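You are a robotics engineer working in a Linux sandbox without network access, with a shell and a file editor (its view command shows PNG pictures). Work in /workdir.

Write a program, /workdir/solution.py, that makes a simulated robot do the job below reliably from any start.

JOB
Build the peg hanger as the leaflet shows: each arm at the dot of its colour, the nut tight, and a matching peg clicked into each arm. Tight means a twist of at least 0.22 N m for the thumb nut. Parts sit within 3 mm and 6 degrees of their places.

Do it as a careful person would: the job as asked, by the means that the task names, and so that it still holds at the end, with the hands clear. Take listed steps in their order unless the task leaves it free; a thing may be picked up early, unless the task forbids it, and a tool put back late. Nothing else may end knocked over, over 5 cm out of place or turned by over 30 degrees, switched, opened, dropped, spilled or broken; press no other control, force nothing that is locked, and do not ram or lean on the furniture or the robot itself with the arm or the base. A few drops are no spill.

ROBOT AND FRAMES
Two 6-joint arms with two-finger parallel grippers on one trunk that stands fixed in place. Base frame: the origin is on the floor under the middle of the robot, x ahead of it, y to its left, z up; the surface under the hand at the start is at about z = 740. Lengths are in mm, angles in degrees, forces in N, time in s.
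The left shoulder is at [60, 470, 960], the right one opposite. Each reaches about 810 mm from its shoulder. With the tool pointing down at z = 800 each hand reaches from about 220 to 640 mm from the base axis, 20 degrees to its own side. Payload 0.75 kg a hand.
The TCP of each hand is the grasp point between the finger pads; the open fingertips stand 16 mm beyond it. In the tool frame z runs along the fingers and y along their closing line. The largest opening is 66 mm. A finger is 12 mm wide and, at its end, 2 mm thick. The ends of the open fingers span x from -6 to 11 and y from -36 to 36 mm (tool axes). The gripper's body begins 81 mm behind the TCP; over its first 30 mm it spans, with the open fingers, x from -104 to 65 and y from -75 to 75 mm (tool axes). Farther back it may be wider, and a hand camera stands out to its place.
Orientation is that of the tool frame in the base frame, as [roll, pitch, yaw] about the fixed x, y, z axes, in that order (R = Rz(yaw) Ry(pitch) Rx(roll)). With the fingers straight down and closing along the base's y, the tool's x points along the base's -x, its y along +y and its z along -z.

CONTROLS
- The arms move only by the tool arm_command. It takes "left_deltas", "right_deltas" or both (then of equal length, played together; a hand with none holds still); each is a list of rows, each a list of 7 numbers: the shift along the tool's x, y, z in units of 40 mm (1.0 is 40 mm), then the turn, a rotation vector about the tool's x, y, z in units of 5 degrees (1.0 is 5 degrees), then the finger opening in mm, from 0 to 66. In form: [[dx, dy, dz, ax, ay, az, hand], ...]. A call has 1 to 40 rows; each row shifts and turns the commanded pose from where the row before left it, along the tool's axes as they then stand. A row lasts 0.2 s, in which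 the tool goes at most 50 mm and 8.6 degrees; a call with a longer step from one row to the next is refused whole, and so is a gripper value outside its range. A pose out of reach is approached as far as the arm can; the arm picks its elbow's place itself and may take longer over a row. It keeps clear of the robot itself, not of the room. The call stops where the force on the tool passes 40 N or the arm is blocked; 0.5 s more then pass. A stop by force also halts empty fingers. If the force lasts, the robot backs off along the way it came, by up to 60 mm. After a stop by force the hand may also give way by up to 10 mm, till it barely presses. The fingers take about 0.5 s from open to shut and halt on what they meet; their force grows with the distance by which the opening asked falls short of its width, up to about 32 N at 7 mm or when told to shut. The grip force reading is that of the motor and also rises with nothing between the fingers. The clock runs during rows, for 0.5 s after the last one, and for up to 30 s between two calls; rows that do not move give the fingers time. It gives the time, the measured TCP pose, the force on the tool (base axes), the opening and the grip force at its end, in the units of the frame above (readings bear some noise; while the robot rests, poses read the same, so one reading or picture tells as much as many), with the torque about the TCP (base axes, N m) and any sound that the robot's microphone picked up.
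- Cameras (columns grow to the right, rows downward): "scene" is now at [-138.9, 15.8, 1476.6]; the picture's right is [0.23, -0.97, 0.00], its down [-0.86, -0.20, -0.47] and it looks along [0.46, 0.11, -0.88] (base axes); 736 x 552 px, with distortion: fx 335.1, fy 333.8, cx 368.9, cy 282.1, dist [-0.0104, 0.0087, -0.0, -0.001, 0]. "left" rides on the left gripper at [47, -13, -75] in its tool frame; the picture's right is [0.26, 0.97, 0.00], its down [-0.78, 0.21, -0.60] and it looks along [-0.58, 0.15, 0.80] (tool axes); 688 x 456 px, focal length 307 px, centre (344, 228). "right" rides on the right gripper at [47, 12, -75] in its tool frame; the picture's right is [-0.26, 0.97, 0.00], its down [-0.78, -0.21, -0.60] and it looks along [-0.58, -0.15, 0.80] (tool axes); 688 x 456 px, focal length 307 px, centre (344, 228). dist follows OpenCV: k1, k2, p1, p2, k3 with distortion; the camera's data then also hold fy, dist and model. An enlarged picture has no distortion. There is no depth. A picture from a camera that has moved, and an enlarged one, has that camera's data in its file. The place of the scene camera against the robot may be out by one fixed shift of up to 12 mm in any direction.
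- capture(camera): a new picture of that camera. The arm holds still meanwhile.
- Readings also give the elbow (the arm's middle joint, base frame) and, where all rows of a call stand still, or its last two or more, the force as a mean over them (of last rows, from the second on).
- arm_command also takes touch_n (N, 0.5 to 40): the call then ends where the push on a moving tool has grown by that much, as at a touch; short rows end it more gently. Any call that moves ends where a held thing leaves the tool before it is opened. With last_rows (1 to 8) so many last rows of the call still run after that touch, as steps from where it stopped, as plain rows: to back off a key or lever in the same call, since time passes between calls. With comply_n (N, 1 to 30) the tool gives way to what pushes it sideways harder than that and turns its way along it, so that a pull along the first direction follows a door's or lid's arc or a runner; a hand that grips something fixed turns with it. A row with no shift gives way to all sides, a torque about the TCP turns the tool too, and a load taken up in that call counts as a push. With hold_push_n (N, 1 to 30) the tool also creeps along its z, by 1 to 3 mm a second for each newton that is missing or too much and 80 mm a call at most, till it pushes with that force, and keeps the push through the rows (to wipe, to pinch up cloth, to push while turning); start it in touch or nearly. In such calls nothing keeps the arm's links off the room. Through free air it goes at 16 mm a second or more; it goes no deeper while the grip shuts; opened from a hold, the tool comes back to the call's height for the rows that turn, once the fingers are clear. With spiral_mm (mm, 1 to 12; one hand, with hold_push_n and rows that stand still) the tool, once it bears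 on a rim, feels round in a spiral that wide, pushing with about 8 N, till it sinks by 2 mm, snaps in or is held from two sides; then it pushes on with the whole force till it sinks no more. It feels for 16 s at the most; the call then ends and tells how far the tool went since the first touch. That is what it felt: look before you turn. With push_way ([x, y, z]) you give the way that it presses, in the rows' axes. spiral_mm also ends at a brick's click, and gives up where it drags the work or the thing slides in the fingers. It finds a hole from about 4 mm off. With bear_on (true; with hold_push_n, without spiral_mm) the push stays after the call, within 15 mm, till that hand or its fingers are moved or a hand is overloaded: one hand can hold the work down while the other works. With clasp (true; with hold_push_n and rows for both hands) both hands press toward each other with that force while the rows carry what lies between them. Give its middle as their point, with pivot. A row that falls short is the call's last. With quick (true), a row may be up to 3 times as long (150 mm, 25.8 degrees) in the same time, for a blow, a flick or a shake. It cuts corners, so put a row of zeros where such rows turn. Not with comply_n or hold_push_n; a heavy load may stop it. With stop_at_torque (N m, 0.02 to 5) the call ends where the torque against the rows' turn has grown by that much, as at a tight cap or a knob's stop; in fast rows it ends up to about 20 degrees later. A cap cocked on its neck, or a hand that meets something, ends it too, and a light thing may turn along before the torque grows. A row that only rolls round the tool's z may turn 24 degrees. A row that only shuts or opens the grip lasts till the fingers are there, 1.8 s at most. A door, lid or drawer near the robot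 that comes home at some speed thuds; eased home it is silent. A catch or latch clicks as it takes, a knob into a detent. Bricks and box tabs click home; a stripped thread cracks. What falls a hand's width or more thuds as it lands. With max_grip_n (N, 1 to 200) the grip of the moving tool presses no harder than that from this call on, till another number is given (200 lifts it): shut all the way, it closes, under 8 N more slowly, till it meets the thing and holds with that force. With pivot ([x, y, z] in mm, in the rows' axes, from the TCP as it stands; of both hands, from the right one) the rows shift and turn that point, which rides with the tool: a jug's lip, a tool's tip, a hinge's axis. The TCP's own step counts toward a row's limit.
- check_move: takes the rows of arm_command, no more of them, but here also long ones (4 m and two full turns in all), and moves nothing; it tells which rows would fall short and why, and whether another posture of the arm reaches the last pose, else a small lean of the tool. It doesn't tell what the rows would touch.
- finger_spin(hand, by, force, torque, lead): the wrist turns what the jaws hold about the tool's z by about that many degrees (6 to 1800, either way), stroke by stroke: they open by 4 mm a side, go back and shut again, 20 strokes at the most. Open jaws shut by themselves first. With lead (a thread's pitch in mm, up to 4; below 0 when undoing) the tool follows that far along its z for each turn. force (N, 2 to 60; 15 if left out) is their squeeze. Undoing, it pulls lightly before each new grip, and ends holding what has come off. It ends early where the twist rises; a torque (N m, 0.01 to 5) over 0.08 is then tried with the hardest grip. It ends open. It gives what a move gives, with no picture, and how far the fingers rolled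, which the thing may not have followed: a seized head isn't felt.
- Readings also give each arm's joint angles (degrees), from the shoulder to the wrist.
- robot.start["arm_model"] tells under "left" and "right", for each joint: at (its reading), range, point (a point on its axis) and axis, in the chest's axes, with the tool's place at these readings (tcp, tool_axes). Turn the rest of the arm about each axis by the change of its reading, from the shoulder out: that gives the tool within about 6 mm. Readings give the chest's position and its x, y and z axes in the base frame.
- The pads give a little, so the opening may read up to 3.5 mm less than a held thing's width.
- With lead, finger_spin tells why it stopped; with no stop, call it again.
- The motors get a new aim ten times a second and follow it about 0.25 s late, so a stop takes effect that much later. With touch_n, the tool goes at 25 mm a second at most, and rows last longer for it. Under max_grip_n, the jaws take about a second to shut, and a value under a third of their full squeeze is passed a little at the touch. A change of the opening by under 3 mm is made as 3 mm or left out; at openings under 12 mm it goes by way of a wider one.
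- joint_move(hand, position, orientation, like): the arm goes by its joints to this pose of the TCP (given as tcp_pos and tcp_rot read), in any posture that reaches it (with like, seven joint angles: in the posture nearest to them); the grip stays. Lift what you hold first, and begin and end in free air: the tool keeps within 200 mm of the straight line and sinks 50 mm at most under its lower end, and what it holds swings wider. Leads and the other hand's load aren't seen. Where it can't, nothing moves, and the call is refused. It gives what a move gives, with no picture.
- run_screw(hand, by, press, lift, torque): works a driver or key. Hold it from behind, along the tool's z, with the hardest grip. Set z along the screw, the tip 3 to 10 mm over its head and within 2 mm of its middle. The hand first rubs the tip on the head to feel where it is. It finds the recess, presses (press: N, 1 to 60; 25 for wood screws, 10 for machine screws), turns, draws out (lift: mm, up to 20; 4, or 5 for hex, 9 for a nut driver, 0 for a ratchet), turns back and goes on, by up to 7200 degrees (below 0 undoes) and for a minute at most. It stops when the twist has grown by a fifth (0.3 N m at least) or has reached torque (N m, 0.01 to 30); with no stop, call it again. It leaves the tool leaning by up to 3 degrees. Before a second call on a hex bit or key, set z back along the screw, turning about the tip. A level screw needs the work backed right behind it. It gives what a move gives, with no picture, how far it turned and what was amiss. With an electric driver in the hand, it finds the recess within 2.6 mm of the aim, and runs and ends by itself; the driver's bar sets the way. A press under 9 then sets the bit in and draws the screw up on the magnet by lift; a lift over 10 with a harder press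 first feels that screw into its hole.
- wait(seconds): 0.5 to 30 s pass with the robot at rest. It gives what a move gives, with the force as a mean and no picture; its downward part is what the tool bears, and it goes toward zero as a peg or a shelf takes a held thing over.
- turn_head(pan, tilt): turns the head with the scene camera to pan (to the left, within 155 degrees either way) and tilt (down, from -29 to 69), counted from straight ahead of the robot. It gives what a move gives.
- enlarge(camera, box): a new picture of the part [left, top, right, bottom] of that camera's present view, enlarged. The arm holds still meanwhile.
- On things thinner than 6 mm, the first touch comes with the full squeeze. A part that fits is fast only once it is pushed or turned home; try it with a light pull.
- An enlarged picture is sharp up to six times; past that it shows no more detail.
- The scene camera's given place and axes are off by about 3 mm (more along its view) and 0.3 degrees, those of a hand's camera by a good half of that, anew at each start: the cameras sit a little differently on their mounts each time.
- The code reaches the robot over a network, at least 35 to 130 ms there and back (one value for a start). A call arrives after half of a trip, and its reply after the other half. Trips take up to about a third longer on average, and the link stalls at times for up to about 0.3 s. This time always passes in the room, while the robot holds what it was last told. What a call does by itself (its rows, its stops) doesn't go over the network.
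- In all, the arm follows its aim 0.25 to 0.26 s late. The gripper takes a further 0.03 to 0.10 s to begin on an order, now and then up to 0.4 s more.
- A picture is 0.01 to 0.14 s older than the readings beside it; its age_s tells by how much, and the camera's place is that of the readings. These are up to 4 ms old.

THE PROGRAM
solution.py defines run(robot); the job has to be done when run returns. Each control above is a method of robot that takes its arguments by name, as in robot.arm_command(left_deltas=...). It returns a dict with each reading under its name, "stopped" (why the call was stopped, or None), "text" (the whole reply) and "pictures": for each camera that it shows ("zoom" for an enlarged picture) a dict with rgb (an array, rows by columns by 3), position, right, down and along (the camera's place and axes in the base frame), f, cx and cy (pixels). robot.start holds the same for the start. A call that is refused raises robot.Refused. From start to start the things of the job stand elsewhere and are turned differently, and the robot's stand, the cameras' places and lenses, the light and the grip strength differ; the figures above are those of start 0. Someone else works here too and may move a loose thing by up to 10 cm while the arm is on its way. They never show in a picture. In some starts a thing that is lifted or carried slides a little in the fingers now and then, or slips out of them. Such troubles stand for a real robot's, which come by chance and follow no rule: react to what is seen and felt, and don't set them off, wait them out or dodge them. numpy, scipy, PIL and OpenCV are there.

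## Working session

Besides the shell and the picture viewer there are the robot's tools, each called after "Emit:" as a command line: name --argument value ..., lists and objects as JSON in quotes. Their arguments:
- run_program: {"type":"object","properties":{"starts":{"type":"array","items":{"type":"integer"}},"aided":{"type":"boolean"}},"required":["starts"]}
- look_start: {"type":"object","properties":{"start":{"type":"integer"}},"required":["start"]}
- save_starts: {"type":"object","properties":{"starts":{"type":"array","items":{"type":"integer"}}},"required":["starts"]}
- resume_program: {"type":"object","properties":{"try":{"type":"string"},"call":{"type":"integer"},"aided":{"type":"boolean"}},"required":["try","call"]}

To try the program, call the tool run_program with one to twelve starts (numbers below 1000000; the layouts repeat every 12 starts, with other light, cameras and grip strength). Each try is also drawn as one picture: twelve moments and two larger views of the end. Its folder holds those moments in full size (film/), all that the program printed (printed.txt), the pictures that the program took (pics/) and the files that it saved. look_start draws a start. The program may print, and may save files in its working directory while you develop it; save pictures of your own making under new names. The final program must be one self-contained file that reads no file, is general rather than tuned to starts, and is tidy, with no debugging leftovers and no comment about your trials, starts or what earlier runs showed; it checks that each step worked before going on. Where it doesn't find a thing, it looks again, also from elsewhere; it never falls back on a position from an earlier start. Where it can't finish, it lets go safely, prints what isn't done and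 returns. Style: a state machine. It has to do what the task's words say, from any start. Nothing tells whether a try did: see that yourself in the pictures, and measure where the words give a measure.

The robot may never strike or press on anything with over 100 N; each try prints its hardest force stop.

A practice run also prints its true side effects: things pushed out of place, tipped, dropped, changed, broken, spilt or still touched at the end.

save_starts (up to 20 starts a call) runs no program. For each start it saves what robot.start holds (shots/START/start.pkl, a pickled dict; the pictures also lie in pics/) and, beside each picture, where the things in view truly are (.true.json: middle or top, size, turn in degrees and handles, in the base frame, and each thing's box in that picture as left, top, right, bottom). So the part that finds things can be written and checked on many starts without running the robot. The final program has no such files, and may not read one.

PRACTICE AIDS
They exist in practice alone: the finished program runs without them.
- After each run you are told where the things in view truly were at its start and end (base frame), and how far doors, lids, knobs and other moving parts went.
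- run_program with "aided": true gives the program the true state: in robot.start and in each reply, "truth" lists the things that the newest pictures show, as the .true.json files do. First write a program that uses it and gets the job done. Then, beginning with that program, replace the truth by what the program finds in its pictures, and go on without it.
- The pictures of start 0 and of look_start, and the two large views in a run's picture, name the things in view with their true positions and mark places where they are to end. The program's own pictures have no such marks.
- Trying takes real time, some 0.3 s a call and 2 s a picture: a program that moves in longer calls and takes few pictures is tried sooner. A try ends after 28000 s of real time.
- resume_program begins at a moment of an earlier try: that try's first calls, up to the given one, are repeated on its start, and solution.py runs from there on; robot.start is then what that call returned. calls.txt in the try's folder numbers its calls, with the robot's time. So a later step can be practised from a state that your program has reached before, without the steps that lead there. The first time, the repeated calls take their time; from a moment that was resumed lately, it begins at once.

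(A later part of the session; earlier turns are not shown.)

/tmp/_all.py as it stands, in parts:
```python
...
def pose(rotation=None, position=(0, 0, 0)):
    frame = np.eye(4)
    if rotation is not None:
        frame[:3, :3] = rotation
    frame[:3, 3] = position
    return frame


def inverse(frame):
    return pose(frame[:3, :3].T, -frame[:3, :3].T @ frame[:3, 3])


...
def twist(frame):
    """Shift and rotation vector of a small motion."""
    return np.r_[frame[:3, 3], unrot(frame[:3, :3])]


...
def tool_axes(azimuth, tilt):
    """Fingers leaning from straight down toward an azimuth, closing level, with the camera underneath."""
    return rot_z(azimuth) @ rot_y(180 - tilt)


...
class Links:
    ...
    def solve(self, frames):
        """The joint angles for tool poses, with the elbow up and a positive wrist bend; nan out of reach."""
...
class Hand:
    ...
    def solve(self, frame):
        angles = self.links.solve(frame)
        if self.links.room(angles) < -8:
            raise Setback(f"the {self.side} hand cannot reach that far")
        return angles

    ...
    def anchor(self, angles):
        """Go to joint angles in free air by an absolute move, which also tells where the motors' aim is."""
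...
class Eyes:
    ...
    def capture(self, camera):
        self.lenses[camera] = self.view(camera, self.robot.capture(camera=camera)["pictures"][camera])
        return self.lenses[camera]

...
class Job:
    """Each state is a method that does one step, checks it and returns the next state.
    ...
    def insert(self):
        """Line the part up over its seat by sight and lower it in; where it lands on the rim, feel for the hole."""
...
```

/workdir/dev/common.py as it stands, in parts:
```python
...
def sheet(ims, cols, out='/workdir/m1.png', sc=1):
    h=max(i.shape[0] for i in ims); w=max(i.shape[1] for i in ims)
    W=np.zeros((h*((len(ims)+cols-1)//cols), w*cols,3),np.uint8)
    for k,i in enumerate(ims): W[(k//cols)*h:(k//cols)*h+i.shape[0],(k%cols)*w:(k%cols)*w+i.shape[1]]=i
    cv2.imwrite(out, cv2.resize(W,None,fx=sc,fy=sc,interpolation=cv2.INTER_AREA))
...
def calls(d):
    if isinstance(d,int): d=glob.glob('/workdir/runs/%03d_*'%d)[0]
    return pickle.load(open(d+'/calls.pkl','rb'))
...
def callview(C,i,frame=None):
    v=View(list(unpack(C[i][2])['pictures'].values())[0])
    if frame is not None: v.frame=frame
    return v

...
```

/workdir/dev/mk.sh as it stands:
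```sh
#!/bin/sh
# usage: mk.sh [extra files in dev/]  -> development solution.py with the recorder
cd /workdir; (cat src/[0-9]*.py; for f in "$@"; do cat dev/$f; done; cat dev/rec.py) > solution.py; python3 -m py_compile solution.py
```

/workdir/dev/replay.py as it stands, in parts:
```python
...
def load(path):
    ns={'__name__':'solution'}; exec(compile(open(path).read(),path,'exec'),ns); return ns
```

Emit:
run_program --starts '[0,3]'

```text
start 0: the program ran to its end; ended at 395 s after 266 calls; force stops 0; side effects: none; picture: runs/018_start0/film.png
truly, at the start (base frame, mm): hanger arm middle [618.0, 296.0, 749.0], turned 5.0 degrees; hanger arm middle [444.0, 181.0, 749.0], turned 179.0 degrees; hanger arm middle [438.0, 443.0, 749.0], turned 150.0 degrees; hanger arm middle [603.0, 351.0, 749.0], turned -8.0 degrees; hanger arm middle [482.0, 236.0, 749.0], turned 18.0 degrees; hanger arm middle [600.0, 480.0, 749.0], turned 94.0 degrees; hanger arm middle [655.0, 192.0, 749.0], turned -72.0 degrees; hanger arm middle [460.0, 314.0, 749.0], turned -4.0 degrees; clamping disc middle [316.0, -251.0, 744.0], turned -135.0 degrees; swivel peg middle [579.0, -193.0, 785.0], turned -82.0 degrees; swivel peg middle [641.0, -233.0, 785.0], turned -82.0 degrees; swivel peg middle [566.0, -98.0, 785.0], turned -82.0 degrees; swivel peg middle [628.0, -138.0, 785.0], turned -82.0 degrees; swivel peg middle [622.0, -90.0, 785.0], turned -82.0 degrees; swivel peg middle [573.0, -145.0, 785.0], turned -82.0 degrees; swivel peg middle [635.0, -186.0, 785.0], turned -82.0 degrees
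truly, at the end (base frame, mm): hanger arm middle [519.0, 125.0, 828.0], turned 89.0 degrees; hanger arm middle [444.0, 181.0, 749.0], turned 179.0 degrees; hanger arm middle [444.0, 50.0, 828.0], turned -179.0 degrees; hanger arm middle [603.0, 351.0, 749.0], turned -8.0 degrees; hanger arm middle [521.0, -25.0, 828.0], turned -88.0 degrees; hanger arm middle [574.0, -2.0, 828.0], turned -44.0 degrees; hanger arm middle [594.0, 50.0, 828.0], turned 0.0 degrees; hanger arm middle [287.0, 57.0, 749.0], turned -1.0 degrees; clamping disc middle [316.0, -251.0, 744.0], turned -135.0 degrees; swivel peg middle [579.0, -193.0, 785.0], turned -82.0 degrees; swivel peg middle [641.0, -233.0, 785.0], turned -82.0 degrees; swivel peg middle [566.0, -98.0, 785.0], turned -82.0 degrees; swivel peg middle [628.0, -138.0, 785.0], turned -82.0 degrees; swivel peg middle [622.0, -90.0, 785.0], turned -82.0 degrees; swivel peg middle [573.0, -145.0, 785.0], turned -82.0 degrees; swivel peg middle [635.0, -186.0, 785.0], turned -82.0 degrees
 328s]    follow 23 [ 0.77 -0.07 -4.32 -0.44  1.02  0.38] bias [0. 0. 0. 0. 0. 0.]
[234 328s] == survey
[236 328s] == choose
[236 328s] == take blue arm 46 R(3,12 az0 t43 b56) R(3,12 az45 t47 b39)
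[238 335s]    follow 20 [ 1.05  1.88 10.59  0.21  0.18  0.3 ] bias [0. 0. 0. 0. 0. 0.]
[239 335s]    fit r blue 128 0.0 0 [0. 0. 0. 0. 0. 0.]
Setback: the blue arm is not where it was
[239 335s] == recover
[240 341s]    follow 23 [-2.27 -0.42 -4.67 -0.56  0.55 -0.16] bias [-0.17  0.09 -0.59  0.59  0.56 -0.23]
[240 341s] == survey
[242 341s] == choose
[242 341s] == take blue arm 46 R(3,12 az0 t40 b56) R(3,12 az45 t44 b32)
[243 347s]    follow 19 [ 1.08 -2.23  5.02 -0.34  0.04 -0.1 ] bias [ 0.    0.72 -0.35 -0.23 -0.48  0.58]
[244 347s]    fit r blue 128 0.0 0 [0. 0. 0. 0. 0. 0.]
Setback: the blue arm is not where it was
[244 347s] == recover
[245 353s]    follow 22 [ 0.39 -0.57 -0.01 -0.33  0.47 -0.24] bias [-0.17  0.01  0.32  0.74  0.15 -1.03]
[245 353s] == survey
[247 353s] == choose
[247 353s] == take blue arm 46 R(3,12 az0 t54 b55) R(3,12 az45 t54 b46)
[249 360s]    follow 23 [ 25.76 -17.21  26.64  -4.24   3.29  -0.97] bias [0. 0. 0. 0. 0. 0.]
[250 360s]    fit r blue 128 0.0 0 [0. 0. 0. 0. 0. 0.]
Setback: the blue arm is not where it was
[250 360s] == recover
[252 367s]    follow 24 [ 1.02 -0.3  -4.31 -0.22  1.06  0.18] bias [0. 0. 0. 0. 0. 0.]
[252 367s] == survey
[254 367s] == choose
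[254 367s] == take blue arm 46 R(38,7 az0 t49 b55) R(38,7 az45 t53 b25)
[256 374s]    follow 21 [ 22.08 -20.2   22.54  -3.9    3.64  -0.46] bias [0. 0. 0. 0. 0. 0.]
[257 374s]    fit r blue 128 1.0 95 [-0.21  0.05 -0.27 -0.21  0.14 -0.04]
Setback: it found no way there; nothing moved
[259 376s] == recover
[261 382s]    follow 23 [ 1.22 -0.02 -4.52 -0.51  0.86  0.37] bias [0. 0. 0. 0. 0. 0.]
[261 382s] == survey
[263 382s] == choose
[263 382s] == take blue arm 46 R(3,12 az0 t35 b56) R(3,12 az45 t40 b22)
[264 389s]    follow 20 [ 0.5  -2.39 -0.05 -0.15  0.32 -0.04] bias [ 0.03  0.4   0.   -0.27  0.24  0.16]
[265 389s]    fit r blue 128 0.0 0 [0. 0. 0. 0. 0. 0.]
Setback: the blue arm is not where it was
[265 389s] == finish
[266 394s]    follow 22 [-0.93 -1.15 -3.58 -0.31  0.54 -0.36] bias [-0.   -0.06 -0.35  0.4   0.43 -0.33]
Not done: blue arm (step 3), blue arm (step 3), yellow arm (step 3), dark disc (step 4), green peg (step 6), red peg (step 6), red peg (step 6), green peg (step 6), yellow peg (step 7), blue peg (step 7), blue peg (step 7), yellow peg (step 7)
real time 686

start 3: the program ran to its end; ended at 155 s after 97 calls; force stops 0; side effects: none; picture: runs/018_start3/film.png
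truly, at the start (base frame, mm): hanger arm middle [583.0, 184.0, 749.0], turned -2.0 degrees; hanger arm middle [361.0, 14.0, 749.0], turned 28.0 degrees; hanger arm middle [269.0, 269.0, 749.0], turned -166.0 degrees; hanger arm middle [495.0, 293.0, 749.0], turned -5.0 degrees; hanger arm middle [459.0, 234.0, 749.0], turned 1.0 degrees; hanger arm middle [742.0, 320.0, 749.0], turned -141.0 degrees; hanger arm middle [522.0, 95.0, 749.0], turned -24.0 degrees; hanger arm middle [366.0, 127.0, 749.0], turned 8.0 degrees; clamping disc middle [371.0, -255.0, 744.0], turned 102.0 degrees; swivel peg middle [536.0, -281.0, 785.0], turned -89.0 degrees; swivel peg middle [593.0, -328.0, 785.0], turned -89.0 degrees; swivel peg middle [534.0, -185.0, 785.0], turned -89.0 degrees; swivel peg middle [591.0, -232.0, 785.0], turned -89.0 degrees; swivel peg middle [590.0, -184.0, 785.0], turned -89.0 degrees; swivel peg middle [535.0, -233.0, 785.0], turned -89.0 degrees; swivel peg middle [592.0, -280.0, 785.0], turned -89.0 degrees
truly, at the end (base frame, mm): hanger arm middle [583.0, 184.0, 749.0], turned -2.0 degrees; hanger arm middle [361.0, 14.0, 749.0], turned 28.0 degrees; hanger arm middle [269.0, 269.0, 749.0], turned -166.0 degrees; hanger arm middle [495.0, 293.0, 749.0], turned -5.0 degrees; hanger arm middle [459.0, 234.0, 749.0], turned 1.0 degrees; hanger arm middle [742.0, 320.0, 749.0], turned -141.0 degrees; hanger arm middle [522.0, 95.0, 749.0], turned -24.0 degrees; hanger arm middle [366.0, 127.0, 749.0], turned 8.0 degrees; clamping disc middle [521.0, -52.0, 837.0], turned 99.0 degrees; swivel peg middle [536.0, -281.0, 785.0], turned -89.0 degrees; swivel peg middle [593.0, -328.0, 785.0], turned -89.0 degrees; swivel peg middle [534.0,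 -185.0, 785.0], turned -89.0 degrees; swivel peg middle [591.0, -232.0, 785.0], turned -89.0 degrees; swivel peg middle [590.0, -184.0, 785.0], turned -89.0 degrees; swivel peg middle [535.0, -233.0, 785.0], turned -89.0 degrees; swivel peg middle [592.0, -280.0, 785.0], turned -89.0 degrees
0.51 -0.15  0.43  0.08  0.13]
[72 118s] == survey
[74 118s] == choose
[74 118s] == take teal nut -2 R(0,9 az79 t38 b103) R(0,9 az87 t38 b50)
[75 122s]    follow 8 [-3.49  1.13 -2.1  -0.07  0.51  0.04] bias [ 0.   -0.    0.    0.2   0.24 -0.1 ]
[76 122s]    fit r teal 224 0.54 53 [ 0.09  2.91 -0.73 -1.03  0.19 -1.42]
Setback: the teal nut is not where it was
[76 122s] == recover
[77 124s]    follow 9 [-1.8  -0.27 -4.68 -0.44  0.52  0.01] bias [-0.12 -0.11 -0.47  0.46  0.39 -0.01]
[77 124s] == survey
[79 124s] == choose
[79 124s] == take teal nut -2 R(0,9 az79 t52 b100) R(0,9 az87 t52 b60)
[80 127s]    follow 7 [ 0.94 -0.57 -1.54 -0.59  0.05  0.28] bias [-0.08 -0.1   0.3   0.42  0.36 -0.21]
[81 127s]    fit r teal 224 0.43 48 [-0.44 -3.6   2.28 -0.93 -0.24 -1.69]
Setback: the teal nut is not where it was
[81 127s] == recover
[82 130s]    follow 9 [-0.11 -0.52 -4.75 -0.29  0.57 -0.07] bias [-0.11 -0.45 -0.21  0.3   0.39  0.01]
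[82 130s] == survey
[84 130s] == choose
[84 130s] == take teal nut -2 R(0,9 az34 t29 b122) R(0,9 az42 t29 b58)
[85 133s]    follow 7 [ 1.33 -2.65 -1.68 -0.23  0.09 -0.09] bias [ 0.11 -0.48  0.4   0.24  0.14  0.03]
[86 133s]    fit r teal 224 0.51 48 [ 0.96  1.23 -0.53 -0.53  0.66 -1.57]
Setback: the teal nut is not where it was
[86 133s] == recover
[87 136s]    follow 9 [ 0.75 -1.53 -4.85 -0.15  0.53 -0.03] bias [ 0.14 -0.71 -0.07  0.14  0.17  0.32]
[87 136s] == survey
[89 136s] == choose
[89 136s] == take teal nut -2 R(0,9 az-55 t37 b118) R(0,9 az-9 t38 b44)
[90 143s]    follow 24 [ 0.22  0.26 -0.34  0.58  0.01 -0.07] bias [ 0.12  0.15  0.   -0.29  0.55  0.25]
[91 143s]    fit r teal 224 0.52 51 [ 0.92 -1.05 -0.61  0.84  0.55 -1.51]
Setback: the teal nut is not where it was
[91 143s] == recover
[92 149s]    follow 25 [-0.68 -0.64 -5.16 -0.2   0.84 -0.16] bias [-0.06 -0.44  0.    0.4   0.3  -0.27]
[92 149s] == survey
[94 149s] == choose
[94 149s] == take teal nut -2 R(0,9 az79 t30 b105) R(0,9 az87 t29 b42)
[95 152s]    follow 7 [-3.82  0.64 -1.3  -0.43  0.38  0.13] bias [-0.02  0.29 -0.69  0.49  0.41 -0.28]
[96 152s]    fit r teal 224 0.53 51 [ 0.29  0.37 -0.35 -0.83  0.2  -1.39]
Setback: the teal nut is not where it was
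[96 152s] == finish
[97 155s]    follow 9 [-1.97 -0.48 -5.8  -0.26  0.6   0.05] bias [ 0.02 -0.28 -0.61  0.22  0.28  0.32]
Not done: teal nut (step 5), green peg (step 6), red peg (step 6), red peg (step 6), green peg (step 6), blue peg (step 7), yellow peg (step 7), yellow peg (step 7), blue peg (step 7)
real time 285
```

```bash
cd /workdir; grep -v -e ' fit ' -e 'nudge ' -e follow runs/018_start0/printed.txt | cut -c1-170 | head -120
```

```text
[0 0s] == find_fixtures
[5 6s] == calibrate
[29 47s] == survey
[31 47s] == choose
[31 47s] == take green arm 0 L(3,12 az-71 t44 b52) L(3,12 az0 t43 b53)
[37 58s]    fingers 0 15.9 [ 0.79  0.2   0.   -0.04  0.03  0.16]
[37 58s] == insert
[40 64s]    located tip [ 1.46  1.41 30.83] turn [-0.25  0.25 -0.45]
[44 66s]    located tip [ 0.87 -2.66 21.37] turn [-0.95 -0.34 -0.49]
[48 70s]    nudge! [ 0.84 -1.01  3.61 -0.2  -0.17  0.36] dq [ 0.02  0.39 -0.07 -0.82 -0.67  1.39] way [-1  1 -1 -1 -1  1] bias [ 0.07  0.2  -0.41 -0.3   0.34  0.21] Fz 2.
[49 76s]    feel [ -0.45   0.77 -10.12  -0.22  -0.92  -0.14] it sank and bears again, or is held from two sides; the comm []
[51 76s]    located tip [ 1.48 -0.21  2.17] turn [-1.46 -0.75  1.01]
[51 76s] == lower
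[51 76s] == let_go
[52 78s]    fingers 26.0 25.8 [-0.34  0.08 -0.13 -0.01  0.19  0.08]
[55 84s] == check
[58 84s]    inspected True green arm gap -0.13 off 0.51 turn [1.55 0.22 0.12]
[58 84s] == choose
[58 84s] == take red arm -90 L(38,7 az4 t49 b89) L(38,7 az-89 t49 b45)
[65 96s]    fingers 0 8.7 [ 0.   -0.19 -0.12 -0.05  0.04  0.07]
[65 96s] == insert
[68 103s]    located tip [-3.96 -0.5  30.77] turn [ 1.07 15.3   0.19]
Setback: the red arm sits too askew in the left hand
[68 103s] == recover
[71 111s]    nudge! [ 0.18  0.41 -1.51  0.13 -0.05  0.02] dq [ 0.02  1.72 -0.74  0.15 -0.09 -0.09] way [ 1  1 -1  1 -1 -1] bias [ 0.    0.57 -0.22  0.34  0.48  0.21] Fz 4
[72 112s]    fingers 22.0 21.6 [ 0.14 -1.01 -0.67 -0.08 -0.02  0.02]
[73 117s] == survey
[75 117s] == choose
[75 117s] == take red arm -90 L(3,12 az18 t44 b102) L(3,12 az-89 t44 b49)
[82 129s]    fingers 0 15.9 [ 0.16 -0.82  0.15 -0.25 -0.25  0.1 ]
[82 129s] == insert
[85 136s]    located tip [-1.08 -0.09 30.97] turn [-0.38  0.26 -0.36]
[89 138s]    located tip [-0.18 -0.17 18.89] turn [-0.26  0.03 -0.32]
[93 142s]    nudge! [ 0.21  0.2   0.96  0.11  0.08 -0.1 ] dq [ 0.37  0.27  0.02 -1.27 -0.71  0.6 ] way [ 1  1  1 -1 -1  1] bias [ 0.06 -0.07 -0.22  0.21  0.05  0.01] Fz 1
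[95 142s]    located tip [ 0.3   0.57 10.03] turn [0.78 0.   0.24]
[95 142s] == lower
[96 144s]    nudge! [ 0.24  0.04  2.32  0.04 -0.71  0.41] dq [ 0.01  0.03  0.31  0.15 -0.3  -0.12] way [-1  1  1  1  1 -1] bias [ 0.06 -0.07 -0.22  0.21  0.05  0.01] Fz 2
[96 144s] == let_go
[97 145s]    fingers 26.0 25.8 [-0.26  0.25 -0.03 -0.42  0.22 -0.11]
[98 149s] == check
[101 149s]    inspected True red arm gap -0.02 off 0.23 turn [0.55 0.25 2.02]
[101 149s] == choose
[101 149s] == take red arm 90 L(3,12 az-123 t43 b89) L(3,12 az59 t43 b68) L(53,7 az-120 t20 b98) L(53,7 az-89 t20 b54)
[107 159s]    fingers 0 0.0 [ 0.21 -1.24 -0.54  0.11 -0.24 -0.09]
Setback: the left hand missed the red arm
[107 159s] == recover
[108 160s]    fingers 12.0 12.0 [ 0.04 -0.1  -0.1  -0.    0.01 -0.02]
[109 164s] == survey
[111 164s] == choose
[111 164s] == take red arm 90 L(53,7 az-13 t9 b115) L(53,7 az-89 t9 b45)
[117 173s]    fingers 0 8.7 [ 0.8  -0.48 -0.1  -0.2  -0.24 -0.11]
[117 173s] == insert
[120 177s]    located tip [ 0.41  0.31 30.43] turn [-0.81  0.25 -0.05]
[124 180s]    located tip [-0.54  0.11 19.37] turn [-0.06  0.1  -0.13]
[128 184s]    nudge! [ 0.22 -0.5   1.56  0.37  0.11 -0.2 ] dq [ 0.19  0.51 -0.03 -0.49 -0.33  0.23] way [ 1  1 -1 -1 -1  1] bias [ 0.01  0.36 -0.11  0.1   0.31  0.11] Fz 
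[130 184s]    located tip [-0.33 -0.24 10.37] turn [-0.09 -0.48 -0.24]
[130 184s] == lower
[131 185s]    nudge! [-0.87  0.46 -0.29  0.51  0.83 -0.19] dq [-0.19  1.07 -0.02  0.52 -0.22 -0.3 ] way [-1  1 -1  1 -1 -1] bias [ 0.01  0.36 -0.11  0.1   0.31  0.11] Fz 
[131 185s] == let_go
[132 187s]    fingers 22.0 21.9 [-0.11  0.09  0.2   0.02  0.08  0.09]
[133 190s] == check
[136 190s]    inspected True red arm gap -0.02 off 0.47 turn [-1.07  0.26 -0.73]
[136 190s] == choose
[136 190s] == take green arm -179 L(53,7 az-29 t9 b110) L(53,7 az0 t9 b49)
[145 201s]    fingers 0 8.7 [ 0.26 -0.37  0.03 -0.42 -0.08 -0.15]
[145 201s] == insert
[148 206s]    located tip [ 0.44 -1.08 30.19] turn [ 1.08 -0.07 -0.35]
[152 208s]    located tip [-0.39  2.31 19.66] turn [ 0.56  0.32 -0.12]
[156 212s]    nudge! [ 1.47 -2.59  4.73 -0.21 -0.14  0.21] dq [ 0.05  0.07 -0.05 -0.01 -0.86  0.23] way [ 1  1 -1  1 -1  1] bias [-0.08 -0.28  0.55 -0.04 -0.34  0.02] Fz 
[157 218s]    feel [ -1.83  -0.01 -12.97  -0.24  -0.19   0.13] it sank and bears again, or is held from two sides; the comm []
[159 218s]    located tip [0.91 2.47 1.94] turn [0.19 0.99 0.54]
[163 221s]    located tip [ 1.04  2.15 29.38] turn [0.16 0.96 0.85]
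[167 223s]    located tip [-0.59 -1.58 17.88] turn [ 0.04 -0.05  0.43]
[171 227s]    nudge! [-0.48  0.16 -0.11  0.2   0.36  0.07] dq [-0.03  0.67 -0.56  0.07 -0.11 -0.31] way [-1  1 -1 -1 -1 -1] bias [ 0.12  0.4  -0.61  0.06  0.55 -0.12] Fz 
[173 227s]    located tip [ 0.36  1.26 10.43] turn [-0.39  1.41 -0.75]
[173 227s] == lower
[174 229s]    nudge! [-0.41 -0.83  0.29 -0.09 -0.1  -0.22] dq [-0.5   1.02 -0.39  1.39 -0.21 -0.31] way [-1  1 -1  1 -1 -1] bias [ 0.12  0.4  -0.61  0.06  0.55 -0.12] Fz 
[174 229s] == let_go
[175 231s]    fingers 22.0 21.9 [-0.24  0.1   0.04  0.04  0.14 -0.02]
[176 235s] == check
[179 235s]    inspected True green arm gap -0.17 off 0.83 turn [-0.12  0.1  -0.13]
[179 235s] == choose
[179 235s] == take yellow arm -44 L(53,7 az94 t39 b42) L(53,7 az-44 t40 b42)
[185 247s]    fingers 0 8.7 [ 0.38  0.08 -0.21  0.   -0.16  0.06]
[185 247s] == insert
[188 253s]    located tip [ 0.33  2.14 30.46] turn [-0.91  0.03 -0.35]
[192 256s]    located tip [-0.42  0.21 18.5 ] turn [-0.17  0.31 -0.18]
[194 258s]    nudge! [-0.53  0.   -0.09  0.02 -0.21  0.25] dq [ 0.02  0.43  0.59 -0.1  -1.   -0.11] way [-1  1  1  1 -1 -1] bias [ 0.09  0.12  0.03 -0.08 -0.45  0.06] Fz 
[196 258s]    located tip [ 0.02 -0.06  8.57] turn [-0.23 -0.01  0.48]
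[196 258s] == lower
[197 260s]    nudge! [ 0.13  0.65  1.07 -0.09 -0.21  0.03] dq [-0.04  0.52  0.84  0.13 -1.58 -0.68] way [-1  1  1  1 -1 -1] bias [ 0.09  0.12  0.03 -0.08 -0.45  0.06] Fz 
[197 260s] == let_go
[198 261s]    fingers 22.0 21.9 [-0.19  0.56 -0.62  0.11  0.1   0.01]
[199 265s] == check
[202 265s]    inspected True yellow arm gap -0.17 off 0.8 turn [1.04 0.12 0.08]
[202 265s] == choose
[202 265s] == take blue arm 46 L(53,7 az-121 t0 b88) L(53,7 az0 t0 b77) R(3,12 az0 t49 b55) R(3,12 az45 t49 b41)
[211 277s]    fingers 0 8.7 [-0.01 -0.   -0.09  0.    0.    0.1 ]
[211 277s] == set_down
[214 283s]    nudge! [ 0.94 -1.48  2.54 -0.38 -0.3  -0.01] dq [ 0.11  0.63 -0.06 -0.12 -1.28 -0.  ] way [ 1  1 -1 -1 -1 -1] bias [ 0.03  0.1   0.    0.   -0.26  0.  ] Fz 
[215 285s]    fingers 22.0 21.9 [-0.01  0.11  0.12  0.04  0.02  0.  ]
[216 290s] == take blue arm 46 R(3,12 az0 t49 b55) R(3,12 az45 t49 b41)
Setback: the blue arm is not where it was
[219 296s] == recover
[221 302s] == survey
[223 302s] == choose
[223 302s] == take blue arm 46 R(3,12 az0 t48 b56) R(3,12 az45 t48 b38)
Setback: the blue arm is not where it was
[226 309s] == recover
[227 315s] == survey
[229 315s] == choose
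[229 315s] == take blue arm 46 R(3,12 az0 t52 b56) R(3,12 az45 t52 b44)
Setback: the blue arm is not where it was
[232 322s] == recover
[234 328s] == survey
[236 328s] == choose
[236 328s] == take blue arm 46 R(3,12 az0 t43 b56) R(3,12 az45 t47 b39)
Setback: the blue arm is not where it was
[239 335s] == recover
[240 341s] == survey
```

```bash
cd /workdir; sed -n '/== survey/,$p' runs/018_start3/printed.txt | grep -v -e 'nudge ' -e follow | cut -c1-170 | head -50; cat dev/show.py; python3 dev/show.py 018_start3 76 81 91 96
```

```text
[29 46s] == survey
[31 46s] == choose
[31 46s] == take dark disc 0 R(0,5 az74 t31 b119) R(0,5 az75 t32 b54)
[33 52s]    fit r dark 192 0.92 142 [-0.55 -0.18  0.7  -0.01 -0.    0.81]
[38 58s]    fingers 0 57.7 [ 0.63  1.19  0.64  0.22 -0.27  0.17]
[38 58s] == insert
[40 62s]    fit s hub 40 0.99 105 [-0.01 -0.    0.   -0.   -0.01 -0.07]
[41 62s]    fit l hub 40 0.86 91 [ 0.37 -0.78 -0.44  0.15  0.05  0.02]
[41 62s]    fit s+l dark 192 0.91 184 [ 0.35  1.23  0.62  0.17 -0.21  0.1 ]
[41 62s]    located tip [ 0.06 -1.   43.86] turn [ 0.01 -0.23  0.36]
[44 64s]    fit s hub 40 0.99 79 [-0.07 -0.01  0.   -0.   -0.   -0.11]
[45 64s]    fit l hub 40 0.8 84 [ 0.42 -0.64 -0.38  0.1   0.06  0.05]
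[45 64s]    fit s+l dark 192 0.92 184 [ 0.09  0.03 -0.27  0.01 -0.07 -0.02]
[45 64s]    located tip [-0.18  0.17 33.19] turn [ 0.04 -0.32  0.11]
[49 68s]    nudge! [-0.29  0.26  2.13  0.41  0.25  0.05] dq [ 0.27  0.21  0.27 -0.7  -0.6   0.68] way [ 1  1  1 -1 -1  1] bias [-0.06  0.31 -0.63  0.33  0.4   0.23] Fz 3.
[50 87s]    feel [  1.47   1.15 -25.68  -0.02   0.08  -1.98]  []
[51 87s]    fit s hub 40 0.0 0 [0. 0. 0. 0. 0. 0.]
[52 87s]    fit l hub 40 0.0 0 [0. 0. 0. 0. 0. 0.]
[52 87s]    fit s dark 192 0.81 60 [ 0.03 -0.41  0.46 -0.06 -0.47  0.02]
[52 87s]    located tip [ 1.2   1.   -0.09] turn [ 0.33 -0.15 -1.92]
[52 87s] == lower
[52 87s] == let_go
[53 89s]    fingers 66.0 66.1 [ 0.    0.1   0.01  0.04 -0.04 -0.03]
[56 94s] == check
[57 94s]    fit s hub 40 0.0 0 [0. 0. 0. 0. 0. 0.]
[58 94s]    fit l hub 40 0.0 0 [0. 0. 0. 0. 0. 0.]
[59 94s]    fit r hub 40 0.0 0 [0. 0. 0. 0. 0. 0.]
[59 94s]    fit s dark 192 0.79 119 [ 0.3  -1.35  1.09 -0.12 -0.08 -0.41]
[59 94s]    inspected True dark disc gap 1.09 off 1.38 turn [-0.12 -0.08 -2.36]
[59 94s] == choose
[59 94s] == take teal nut -2 R(0,9 az79 t45 b102) R(0,9 az87 t45 b56)
[61 97s]    fit r teal 224 0.48 49 [ 0.11  3.38 -0.45 -1.19 -0.06 -1.21]
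Setback: the teal nut is not where it was
[61 97s] == recover
[62 100s] == survey
[64 100s] == choose
[64 100s] == take teal nut -2 R(0,9 az34 t37 b125) R(0,9 az42 t38 b68)
[66 103s]    fit r teal 224 0.52 50 [ 1.34  0.96 -0.72 -0.63  0.78 -1.69]
Setback: the teal nut is not where it was
[66 103s] == recover
[67 106s] == survey
[69 106s] == choose
[69 106s] == take teal nut -2 R(0,9 az-55 t44 b118) R(0,9 az-9 t45 b50)
[71 112s]    fit r teal 224 0.52 51 [ 0.77 -1.22 -0.58  0.97  0.68 -1.63]
Setback: the teal nut is not where it was
[71 112s] == recover
[72 118s] == survey
[74 118s] == choose
[74 118s] == take teal nut -2 R(0,9 az79 t38 b103) R(0,9 az87 t38 b50)
[76 122s]    fit r teal 224 0.54 53 [ 0.09  2.91 -0.73 -1.03  0.19 -1.42]
# usage: show.py run [call ...]  -> overlays of the logged fits (best of each shape)
from common import *
d=glob.glob('/workdir/runs/'+sys.argv[1]+'*')[0]; C=calls(d); L=pickle.load(open(d+'/log.pkl','rb'))
ims=[]
for c in map(int,sys.argv[2:]):
    best={}
    for f in [l for l in L if l['kind']=='fit' and l['call']==c]:
        key=(f['colour'],f['n'])
        if key not in best or f['share']>best[key]['share']: best[key]=f
    im=callview(C,c).rgb.astype(np.uint8)[:,:,::-1].copy()
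    for f,col in zip(best.values(),[(255,0,255),(255,255,0),(0,128,255)]*5):
        for p in f['pixels']: cv2.circle(im,tuple(int(x) for x in p*16),14,col,-1,cv2.LINE_AA,4)
    cv2.putText(im,str(c),(5,22),0,.7,(0,0,255),2); ims.append(cv2.resize(im,(688,round(im.shape[0]*688/im.shape[1])))[:516])
sheet(ims,2 if len(ims)<5 else 3,sc=1 if len(ims)<5 else .75)
```

View /workdir/m1.png

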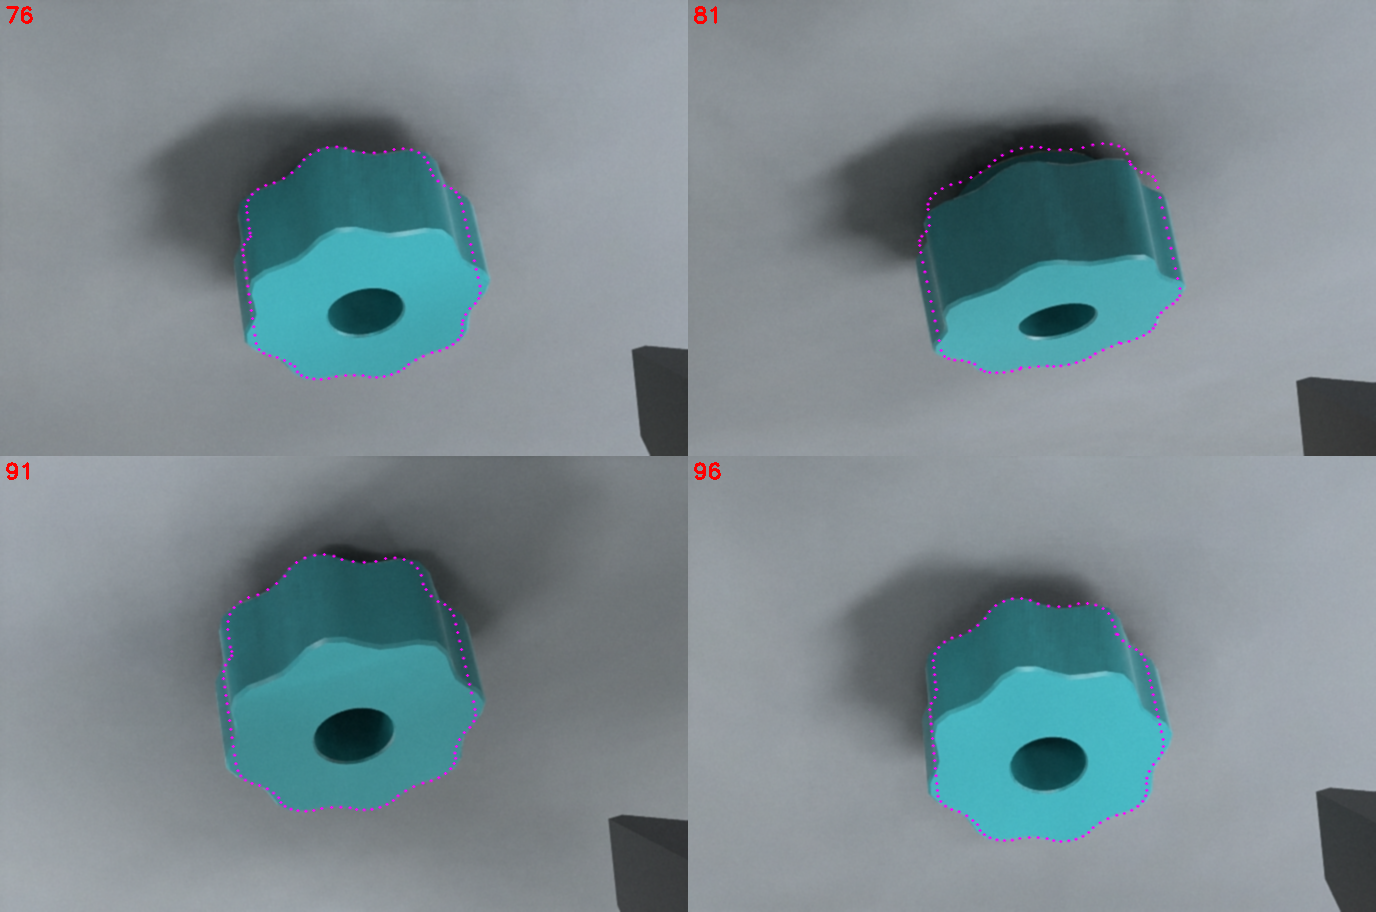

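```bash
cd /workdir; sed -n '/^\[101 149s\] == take/,/^\[107/p' runs/018_start0/printed.txt | cut -c1-190; python3 dev/show.py 018_start0 103 219 244 257;  python3 - <<'EOF'
import pickle
C=pickle.load(open('/workdir/runs/018_start0/calls.pkl','rb'))
for i in (217,218,224,225,230,231,237,238,248,249,255,256,258,259):
    n,k,r=C[i]
    print(i,n,r if isinstance(r,str) else (r['right_tcp_pos'],r['right_joint angles'],[l[:250] for l in r['text'].split('\n') if not l.startswith(('left','right_','right j','chest','head','time'))]))
EOF
```

```text
[101 149s] == take red arm 90 L(3,12 az-123 t43 b89) L(3,12 az59 t43 b68) L(53,7 az-120 t20 b98) L(53,7 az-89 t20 b54)
[102 154s]    follow 11 [-0.96  1.57 -0.1   0.42  0.11  0.08] bias [ 0.    0.2   0.    0.36  0.1  -0.34]
[103 154s]    fit l red 128 0.99 92 [0.23 0.14 0.29 0.03 0.31 0.38]
[104 156s]    follow 4 [ 2.21  2.01  1.12  0.46 -0.39  0.02] bias [ 0.    0.27  0.18  0.59  0.12 -0.4 ]
[105 157s]    nudge [ 0.95  0.23  1.28 -0.14 -0.06 -0.04] dq [ 0.03  1.08 -0.14  0.79 -0.16 -0.98] way [ 1  1 -1  1 -1 -1] bias [ 0.11  0.35  0.32  0.55 -0.09 -0.3 ] Fz 4.6
[106 158s]    nudge [ 0.46  0.04 -0.32 -0.14 -0.03  0.01] dq [ 0.03  0.78 -0.04  0.28 -0.52 -0.53] way [ 1  1 -1  1 -1 -1] bias [ 0.19  0.26  0.36  0.39 -0.07 -0.08] Fz 4.2
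[107 159s]    fingers 0 0.0 [ 0.21 -1.24 -0.54  0.11 -0.24 -0.09]
217 arm_command ([222.5, 53.2, 836.4], [89.6, 50.5, 0.0, 68.8, -55.5, 74.3, 113.9], ["right hand out of reach, approached as far as the arm can: row 22 (row 22: the arm would meet the robot's body; short by 10.0 mm and 0.0 degrees)"])
218 joint_move ([222.4, 53.6, 836.6], [89.6, 50.6, 0.0, 68.8, -55.5, 74.4, 113.9], ['stops so far: 1', "stopped (right hand): the arm was blocked (hand on the robot's body); the commanded pose is now the measured one"])
224 arm_command ([222.8, 53.0, 833.8], [89.2, 49.9, 0.0, 69.7, -54.5, 72.9, 113.7], ["right hand out of reach, approached as far as the arm can: row 21 (row 21: the arm would meet the robot's body; short by 7.0 mm and 0.0 degrees)", 'stops so far: 1'])
225 joint_move ([222.9, 54.1, 833.4], [89.2, 50.2, 0.0, 69.4, -54.6, 72.9, 113.8], ['stops so far: 1'])
230 arm_command ([236.1, 41.4, 838.0], [88.2, 49.3, 0.0, 71.2, -56.1, 74.3, 112.2], ["right hand out of reach, approached as far as the arm can: row 21 (row 21: the arm would meet the robot's body; short by 19.0 mm and 4.0 degrees)", 'stops so far: 1'])
231 joint_move ([235.3, 42.2, 838.3], [88.3, 49.5, 0.0, 71.0, -56.2, 74.4, 112.4], ['stops so far: 2', "stopped (right hand): the arm was blocked (hand on the robot's body); the commanded pose is now the measured one"])
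237 arm_command ([223.5, 52.7, 827.1], [88.1, 49.8, 0.0, 69.1, -50.4, 71.4, 110.5], ["right hand out of reach, approached as far as the arm can: row 21 (row 21: the arm would meet the robot's body; short by 8.0 mm and 0.0 degrees)", 'stops so far: 2'])
238 joint_move ([223.6, 54.2, 827.2], [88.1, 49.8, 0.0, 69.0, -50.6, 71.0, 110.7], ['stops so far: 2'])
248 arm_command ([242.8, 36.9, 840.1], [87.7, 49.6, 0.0, 70.9, -56.7, 75.7, 111.2], ["right hand out of reach, approached as far as the arm can: row 22 (row 22: the arm would meet the robot's body; short by 28.0 mm and 6.0 degrees)", 'stops so far: 2'])
249 joint_move ([242.7, 37.1, 840.1], [87.7, 49.6, 0.0, 70.9, -56.7, 75.7, 111.2], ['stops so far: 3', "stopped (right hand): the arm was blocked (hand on the robot's body); the commanded pose is now the measured one"])
255 arm_command ([276.2, 32.7, 831.8], [82.9, 48.9, 0.0, 71.3, -53.9, 70.7, 106.8], ["right hand out of reach, approached as far as the arm can: row 21 (row 21: the arm would meet the robot's body; short by 27.0 mm and 6.0 degrees)", 'stops so far: 3'])
256 joint_move ([276.1, 33.2, 831.7], [82.9, 49.0, 0.0, 71.2, -53.9, 70.7, 106.8], ['stops so far: 4', "stopped (right hand): the arm was blocked (hand on the robot's body); the commanded pose is now the measured one"])
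258 arm_command ([294.7, 28.4, 796.7], [80.8, 52.9, 0.0, 71.0, -55.5, 67.4, 108.3], ['stops so far: 4'])
259 joint_move REFUSED it found no way there; nothing moved
```

View /workdir/m1.png

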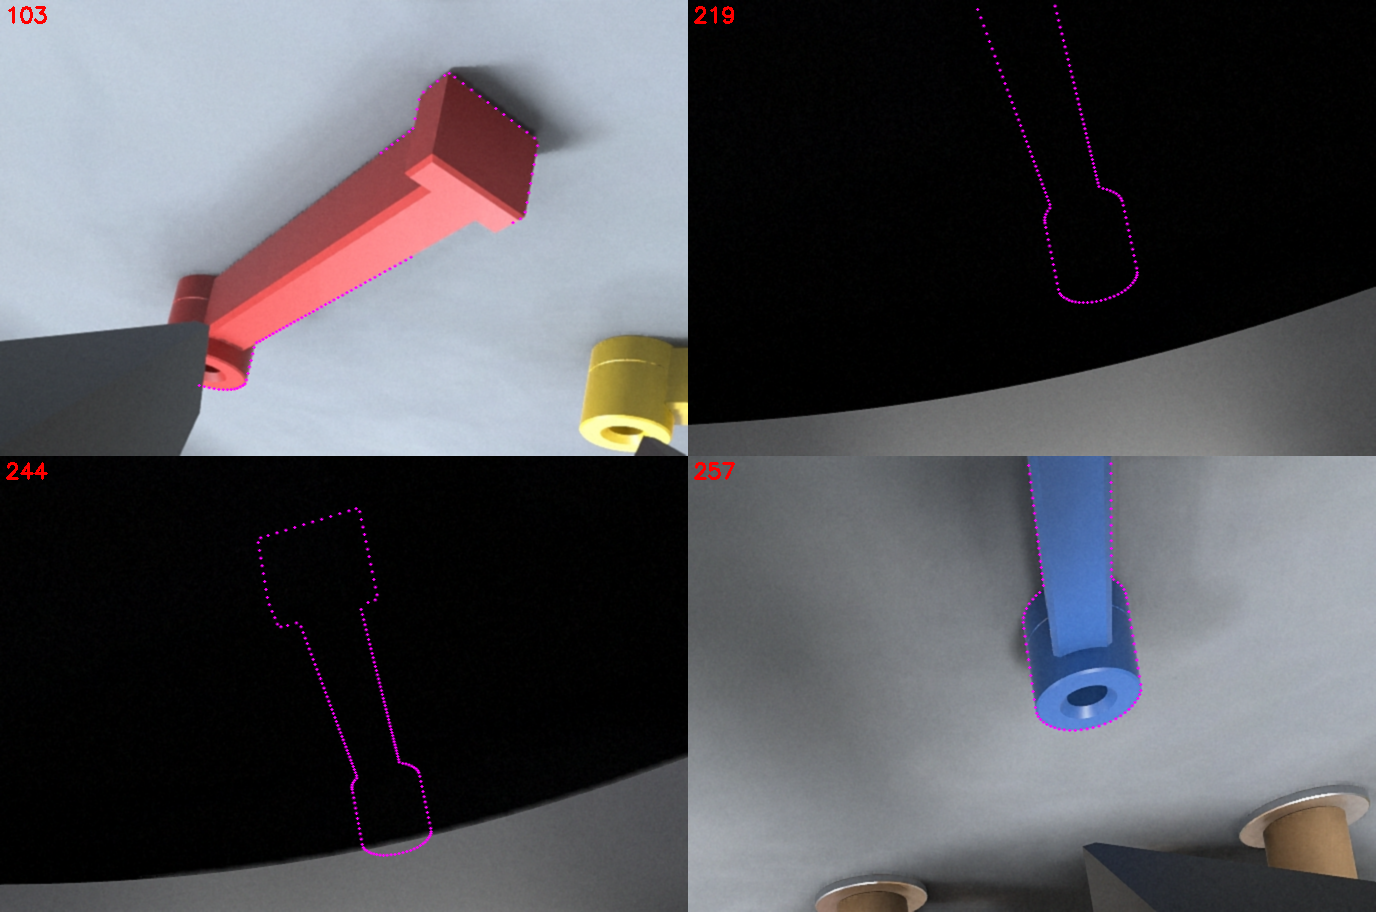

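```bash
cd /workdir; cat > dev/x4.py <<'EOF'

def run(robot):
    job = Job(robot); R = job.hands['right']; L = job.hands['left']
    L.anchor(L.parking)
    R.anchor(R.links.solve(pose(tool_axes(110, 35), (330, -380, 1000)))); robot.capture(camera='right')
    R.anchor(R.links.solve(pose(tool_axes(110, 65), (330, -380, 1000)))); robot.capture(camera='right')
    for az, tilt, flip, y, z in [(0, 0, 0, 0, 760), (0, 0, 0, 0, 830), (0, 0, 0, 0, 900), (0, 0, 0, 0, 1000), (0, 0, 0, -120, 830), (0, 0, 0, -200, 830), (90, 0, 0, 0, 830), (90, 45, 0, 0, 830), (90, 45, 0, -150, 830), (0, 45, 0, 0, 830), (0, 45, 0, -150, 830), (0, 45, 0, 0, 950), (0, 45, 0, -250, 830), (45, 45, 0, 0, 800), (90, 80, 0, 0, 960), (45, 80, 0, 0, 960), (110, 45, 0, -200, 830)]:
        start = R.aim; axes = tool_axes(az, tilt)
        frames = [pose(axes, (x, y, z)) for x in range(390, -1, -10)]
        rows = []
        for f in frames:
            s = twist(inverse(start) @ f); start = f
            rows.append([*(s[:3] / 40).tolist(), *(s[3:] / 5).tolist(), 30.0])
        r = robot.check_move(right_deltas=rows)
        print((az, tilt, y, z), r['text'][:330].replace('\n', ' | '))
EOF
sh dev/mk.sh x4.py; cat > /tmp/s.py <<'EOF'
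import sys; sys.path.insert(0,'/workdir/dev')
from common import *
C=calls('/workdir/runs/018_start0')
sheet([callview(C,i).rgb.astype(np.uint8)[100:420,100:,::-1].copy() for i in (74,110)],2)
EOF
python3 /tmp/s.py
```

```text
(no output)
```

Emit:
run_program --starts '[0]'

```text
start 0: the program ran to its end; ended at 8 s after 22 calls; force stops 0; side effects: none; picture: runs/019_start0/film.png
truly, at the start (base frame, mm): hanger arm middle [618.0, 296.0, 749.0], turned 5.0 degrees; hanger arm middle [444.0, 181.0, 749.0], turned 179.0 degrees; hanger arm middle [438.0, 443.0, 749.0], turned 150.0 degrees; hanger arm middle [603.0, 351.0, 749.0], turned -8.0 degrees; hanger arm middle [482.0, 236.0, 749.0], turned 18.0 degrees; hanger arm middle [600.0, 480.0, 749.0], turned 94.0 degrees; hanger arm middle [655.0, 192.0, 749.0], turned -72.0 degrees; hanger arm middle [460.0, 314.0, 749.0], turned -4.0 degrees; clamping disc middle [316.0, -251.0, 744.0], turned -135.0 degrees; swivel peg middle [579.0, -193.0, 785.0], turned -82.0 degrees; swivel peg middle [641.0, -233.0, 785.0], turned -82.0 degrees; swivel peg middle [566.0, -98.0, 785.0], turned -82.0 degrees; swivel peg middle [628.0, -138.0, 785.0], turned -82.0 degrees; swivel peg middle [622.0, -90.0, 785.0], turned -82.0 degrees; swivel peg middle [573.0, -145.0, 785.0], turned -82.0 degrees; swivel peg middle [635.0, -186.0, 785.0], turned -82.0 degrees
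truly, at the end (base frame, mm): hanger arm middle [618.0, 296.0, 749.0], turned 5.0 degrees; hanger arm middle [444.0, 181.0, 749.0], turned 179.0 degrees; hanger arm middle [438.0, 443.0, 749.0], turned 150.0 degrees; hanger arm middle [603.0, 351.0, 749.0], turned -8.0 degrees; hanger arm middle [482.0, 236.0, 749.0], turned 18.0 degrees; hanger arm middle [600.0, 480.0, 749.0], turned 94.0 degrees; hanger arm middle [655.0, 192.0, 749.0], turned -72.0 degrees; hanger arm middle [460.0, 314.0, 749.0], turned -4.0 degrees; clamping disc middle [316.0, -251.0, 744.0], turned -135.0 degrees; swivel peg middle [579.0, -193.0, 785.0], turned -82.0 degrees; swivel peg middle [641.0, -233.0, 785.0], turned -82.0 degrees; swivel peg middle [566.0, -98.0, 785.0], turned -82.0 degrees; swivel peg middle [628.0, -138.0, 785.0], turned -82.0 degrees; swivel peg middle [622.0, -90.0, 785.0], turned -82.0 degrees; swivel peg middle [573.0, -145.0, 785.0], turned -82.0 degrees; swivel peg middle [635.0, -186.0, 785.0], turned -82.0 degrees
rm would meet the robot's body; short by 11.0 mm and 0.0 degrees; no clear posture reaches the last pose from here)
(0, 45, 0, 830) right hand would fall short: row 1, 2, 3, 4, 5, 6, 7, 8, 9, 10, 11, 12, 13, 14, 15, 16, 17, 18, 19, 20, 21, 22, 23, 24, 25, 26, 27, 28, 29, 30, 31, 32, 33, 34, 35, 36, 37, 38, 39, 40 (row 1: joint 4 at its end (1 is at the shoulder); short by 167.0 mm and 44.0 degrees; no clear posture reaches the last pose from here)
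(0, 45, -150, 830) right hand would fall short: row 1, 2, 3, 4, 5, 6, 7, 8, 9, 10, 11, 12, 13, 14, 15, 16, 17, 18, 19, 20, 21, 22, 23, 24, 25, 26, 27, 28, 29, 30, 31, 32, 33, 34, 35, 36, 37, 38, 39, 40 (row 1: joint 4 at its end (1 is at the shoulder); short by 96.0 mm and 36.0 degrees; no clear posture reaches the last pose from here)
(0, 45, 0, 950) right hand would fall short: row 1, 2, 3 (row 1: the arm can't take that pose from this posture; short by 157.0 mm and 45.0 degrees; another posture of the arm reaches the last pose)
(0, 45, -250, 830) right hand would fall short: row 1, 2, 3, 4, 5, 6, 7, 8, 9, 10, 11, 12, 13, 14, 15, 16, 17, 18, 19, 20, 21, 22, 23, 24, 25, 26, 27, 28, 29, 30, 31, 32, 33, 34, 35, 36, 37, 38, 39, 40 (row 1: joint 4 at its end (1 is at the shoulder); short by 58.0 mm and 29.0 degrees; no clear posture reaches the last pose from here)
(45, 45, 0, 800) right hand would fall short: row 1, 2, 3, 4, 5, 6, 7, 8, 9, 10, 11, 12, 13, 14, 15, 16, 17, 18, 19, 20, 21, 22, 23, 24, 25, 26, 27, 28, 29, 30, 31, 32, 33, 34, 35, 36, 37, 38, 39, 40 (row 1: joint 4, 6 at its end (1 is at the shoulder); short by 49.0 mm and 8.0 degrees; no clear posture reaches the last pose from here)
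(90, 80, 0, 960) right hand would fall short: row 34, 35, 36, 37, 38, 39, 40 (row 34: joint 4, 6 at its end (1 is at the shoulder); short by 11.0 mm and 2.0 degrees; another posture of the arm reaches the last pose)
(45, 80, 0, 960) right hand would fall short: row 1, 2, 3, 4, 5, 6, 7, 8, 9, 10, 11, 12, 13, 14, 15, 16, 17, 18, 19, 20, 21, 22, 23, 24, 25, 26, 27, 28, 29, 30, 31, 32, 33, 34, 35, 36, 37, 38, 39, 40 (row 1: joint 6 at its end (1 is at the shoulder); short by 59.0 mm and 10.0 degrees; another posture of the arm reaches the last pose)
(110, 45, -200, 830) right hand would fall short: row 19, 20, 21, 22, 23, 24, 25, 26, 27, 28, 29, 30, 31, 32, 33, 34, 35, 36, 37, 38, 39, 40 (row 19: the arm would meet the robot's body; short by 8.0 mm and 0.0 degrees; no clear posture reaches the last pose from here)
real time 16
```

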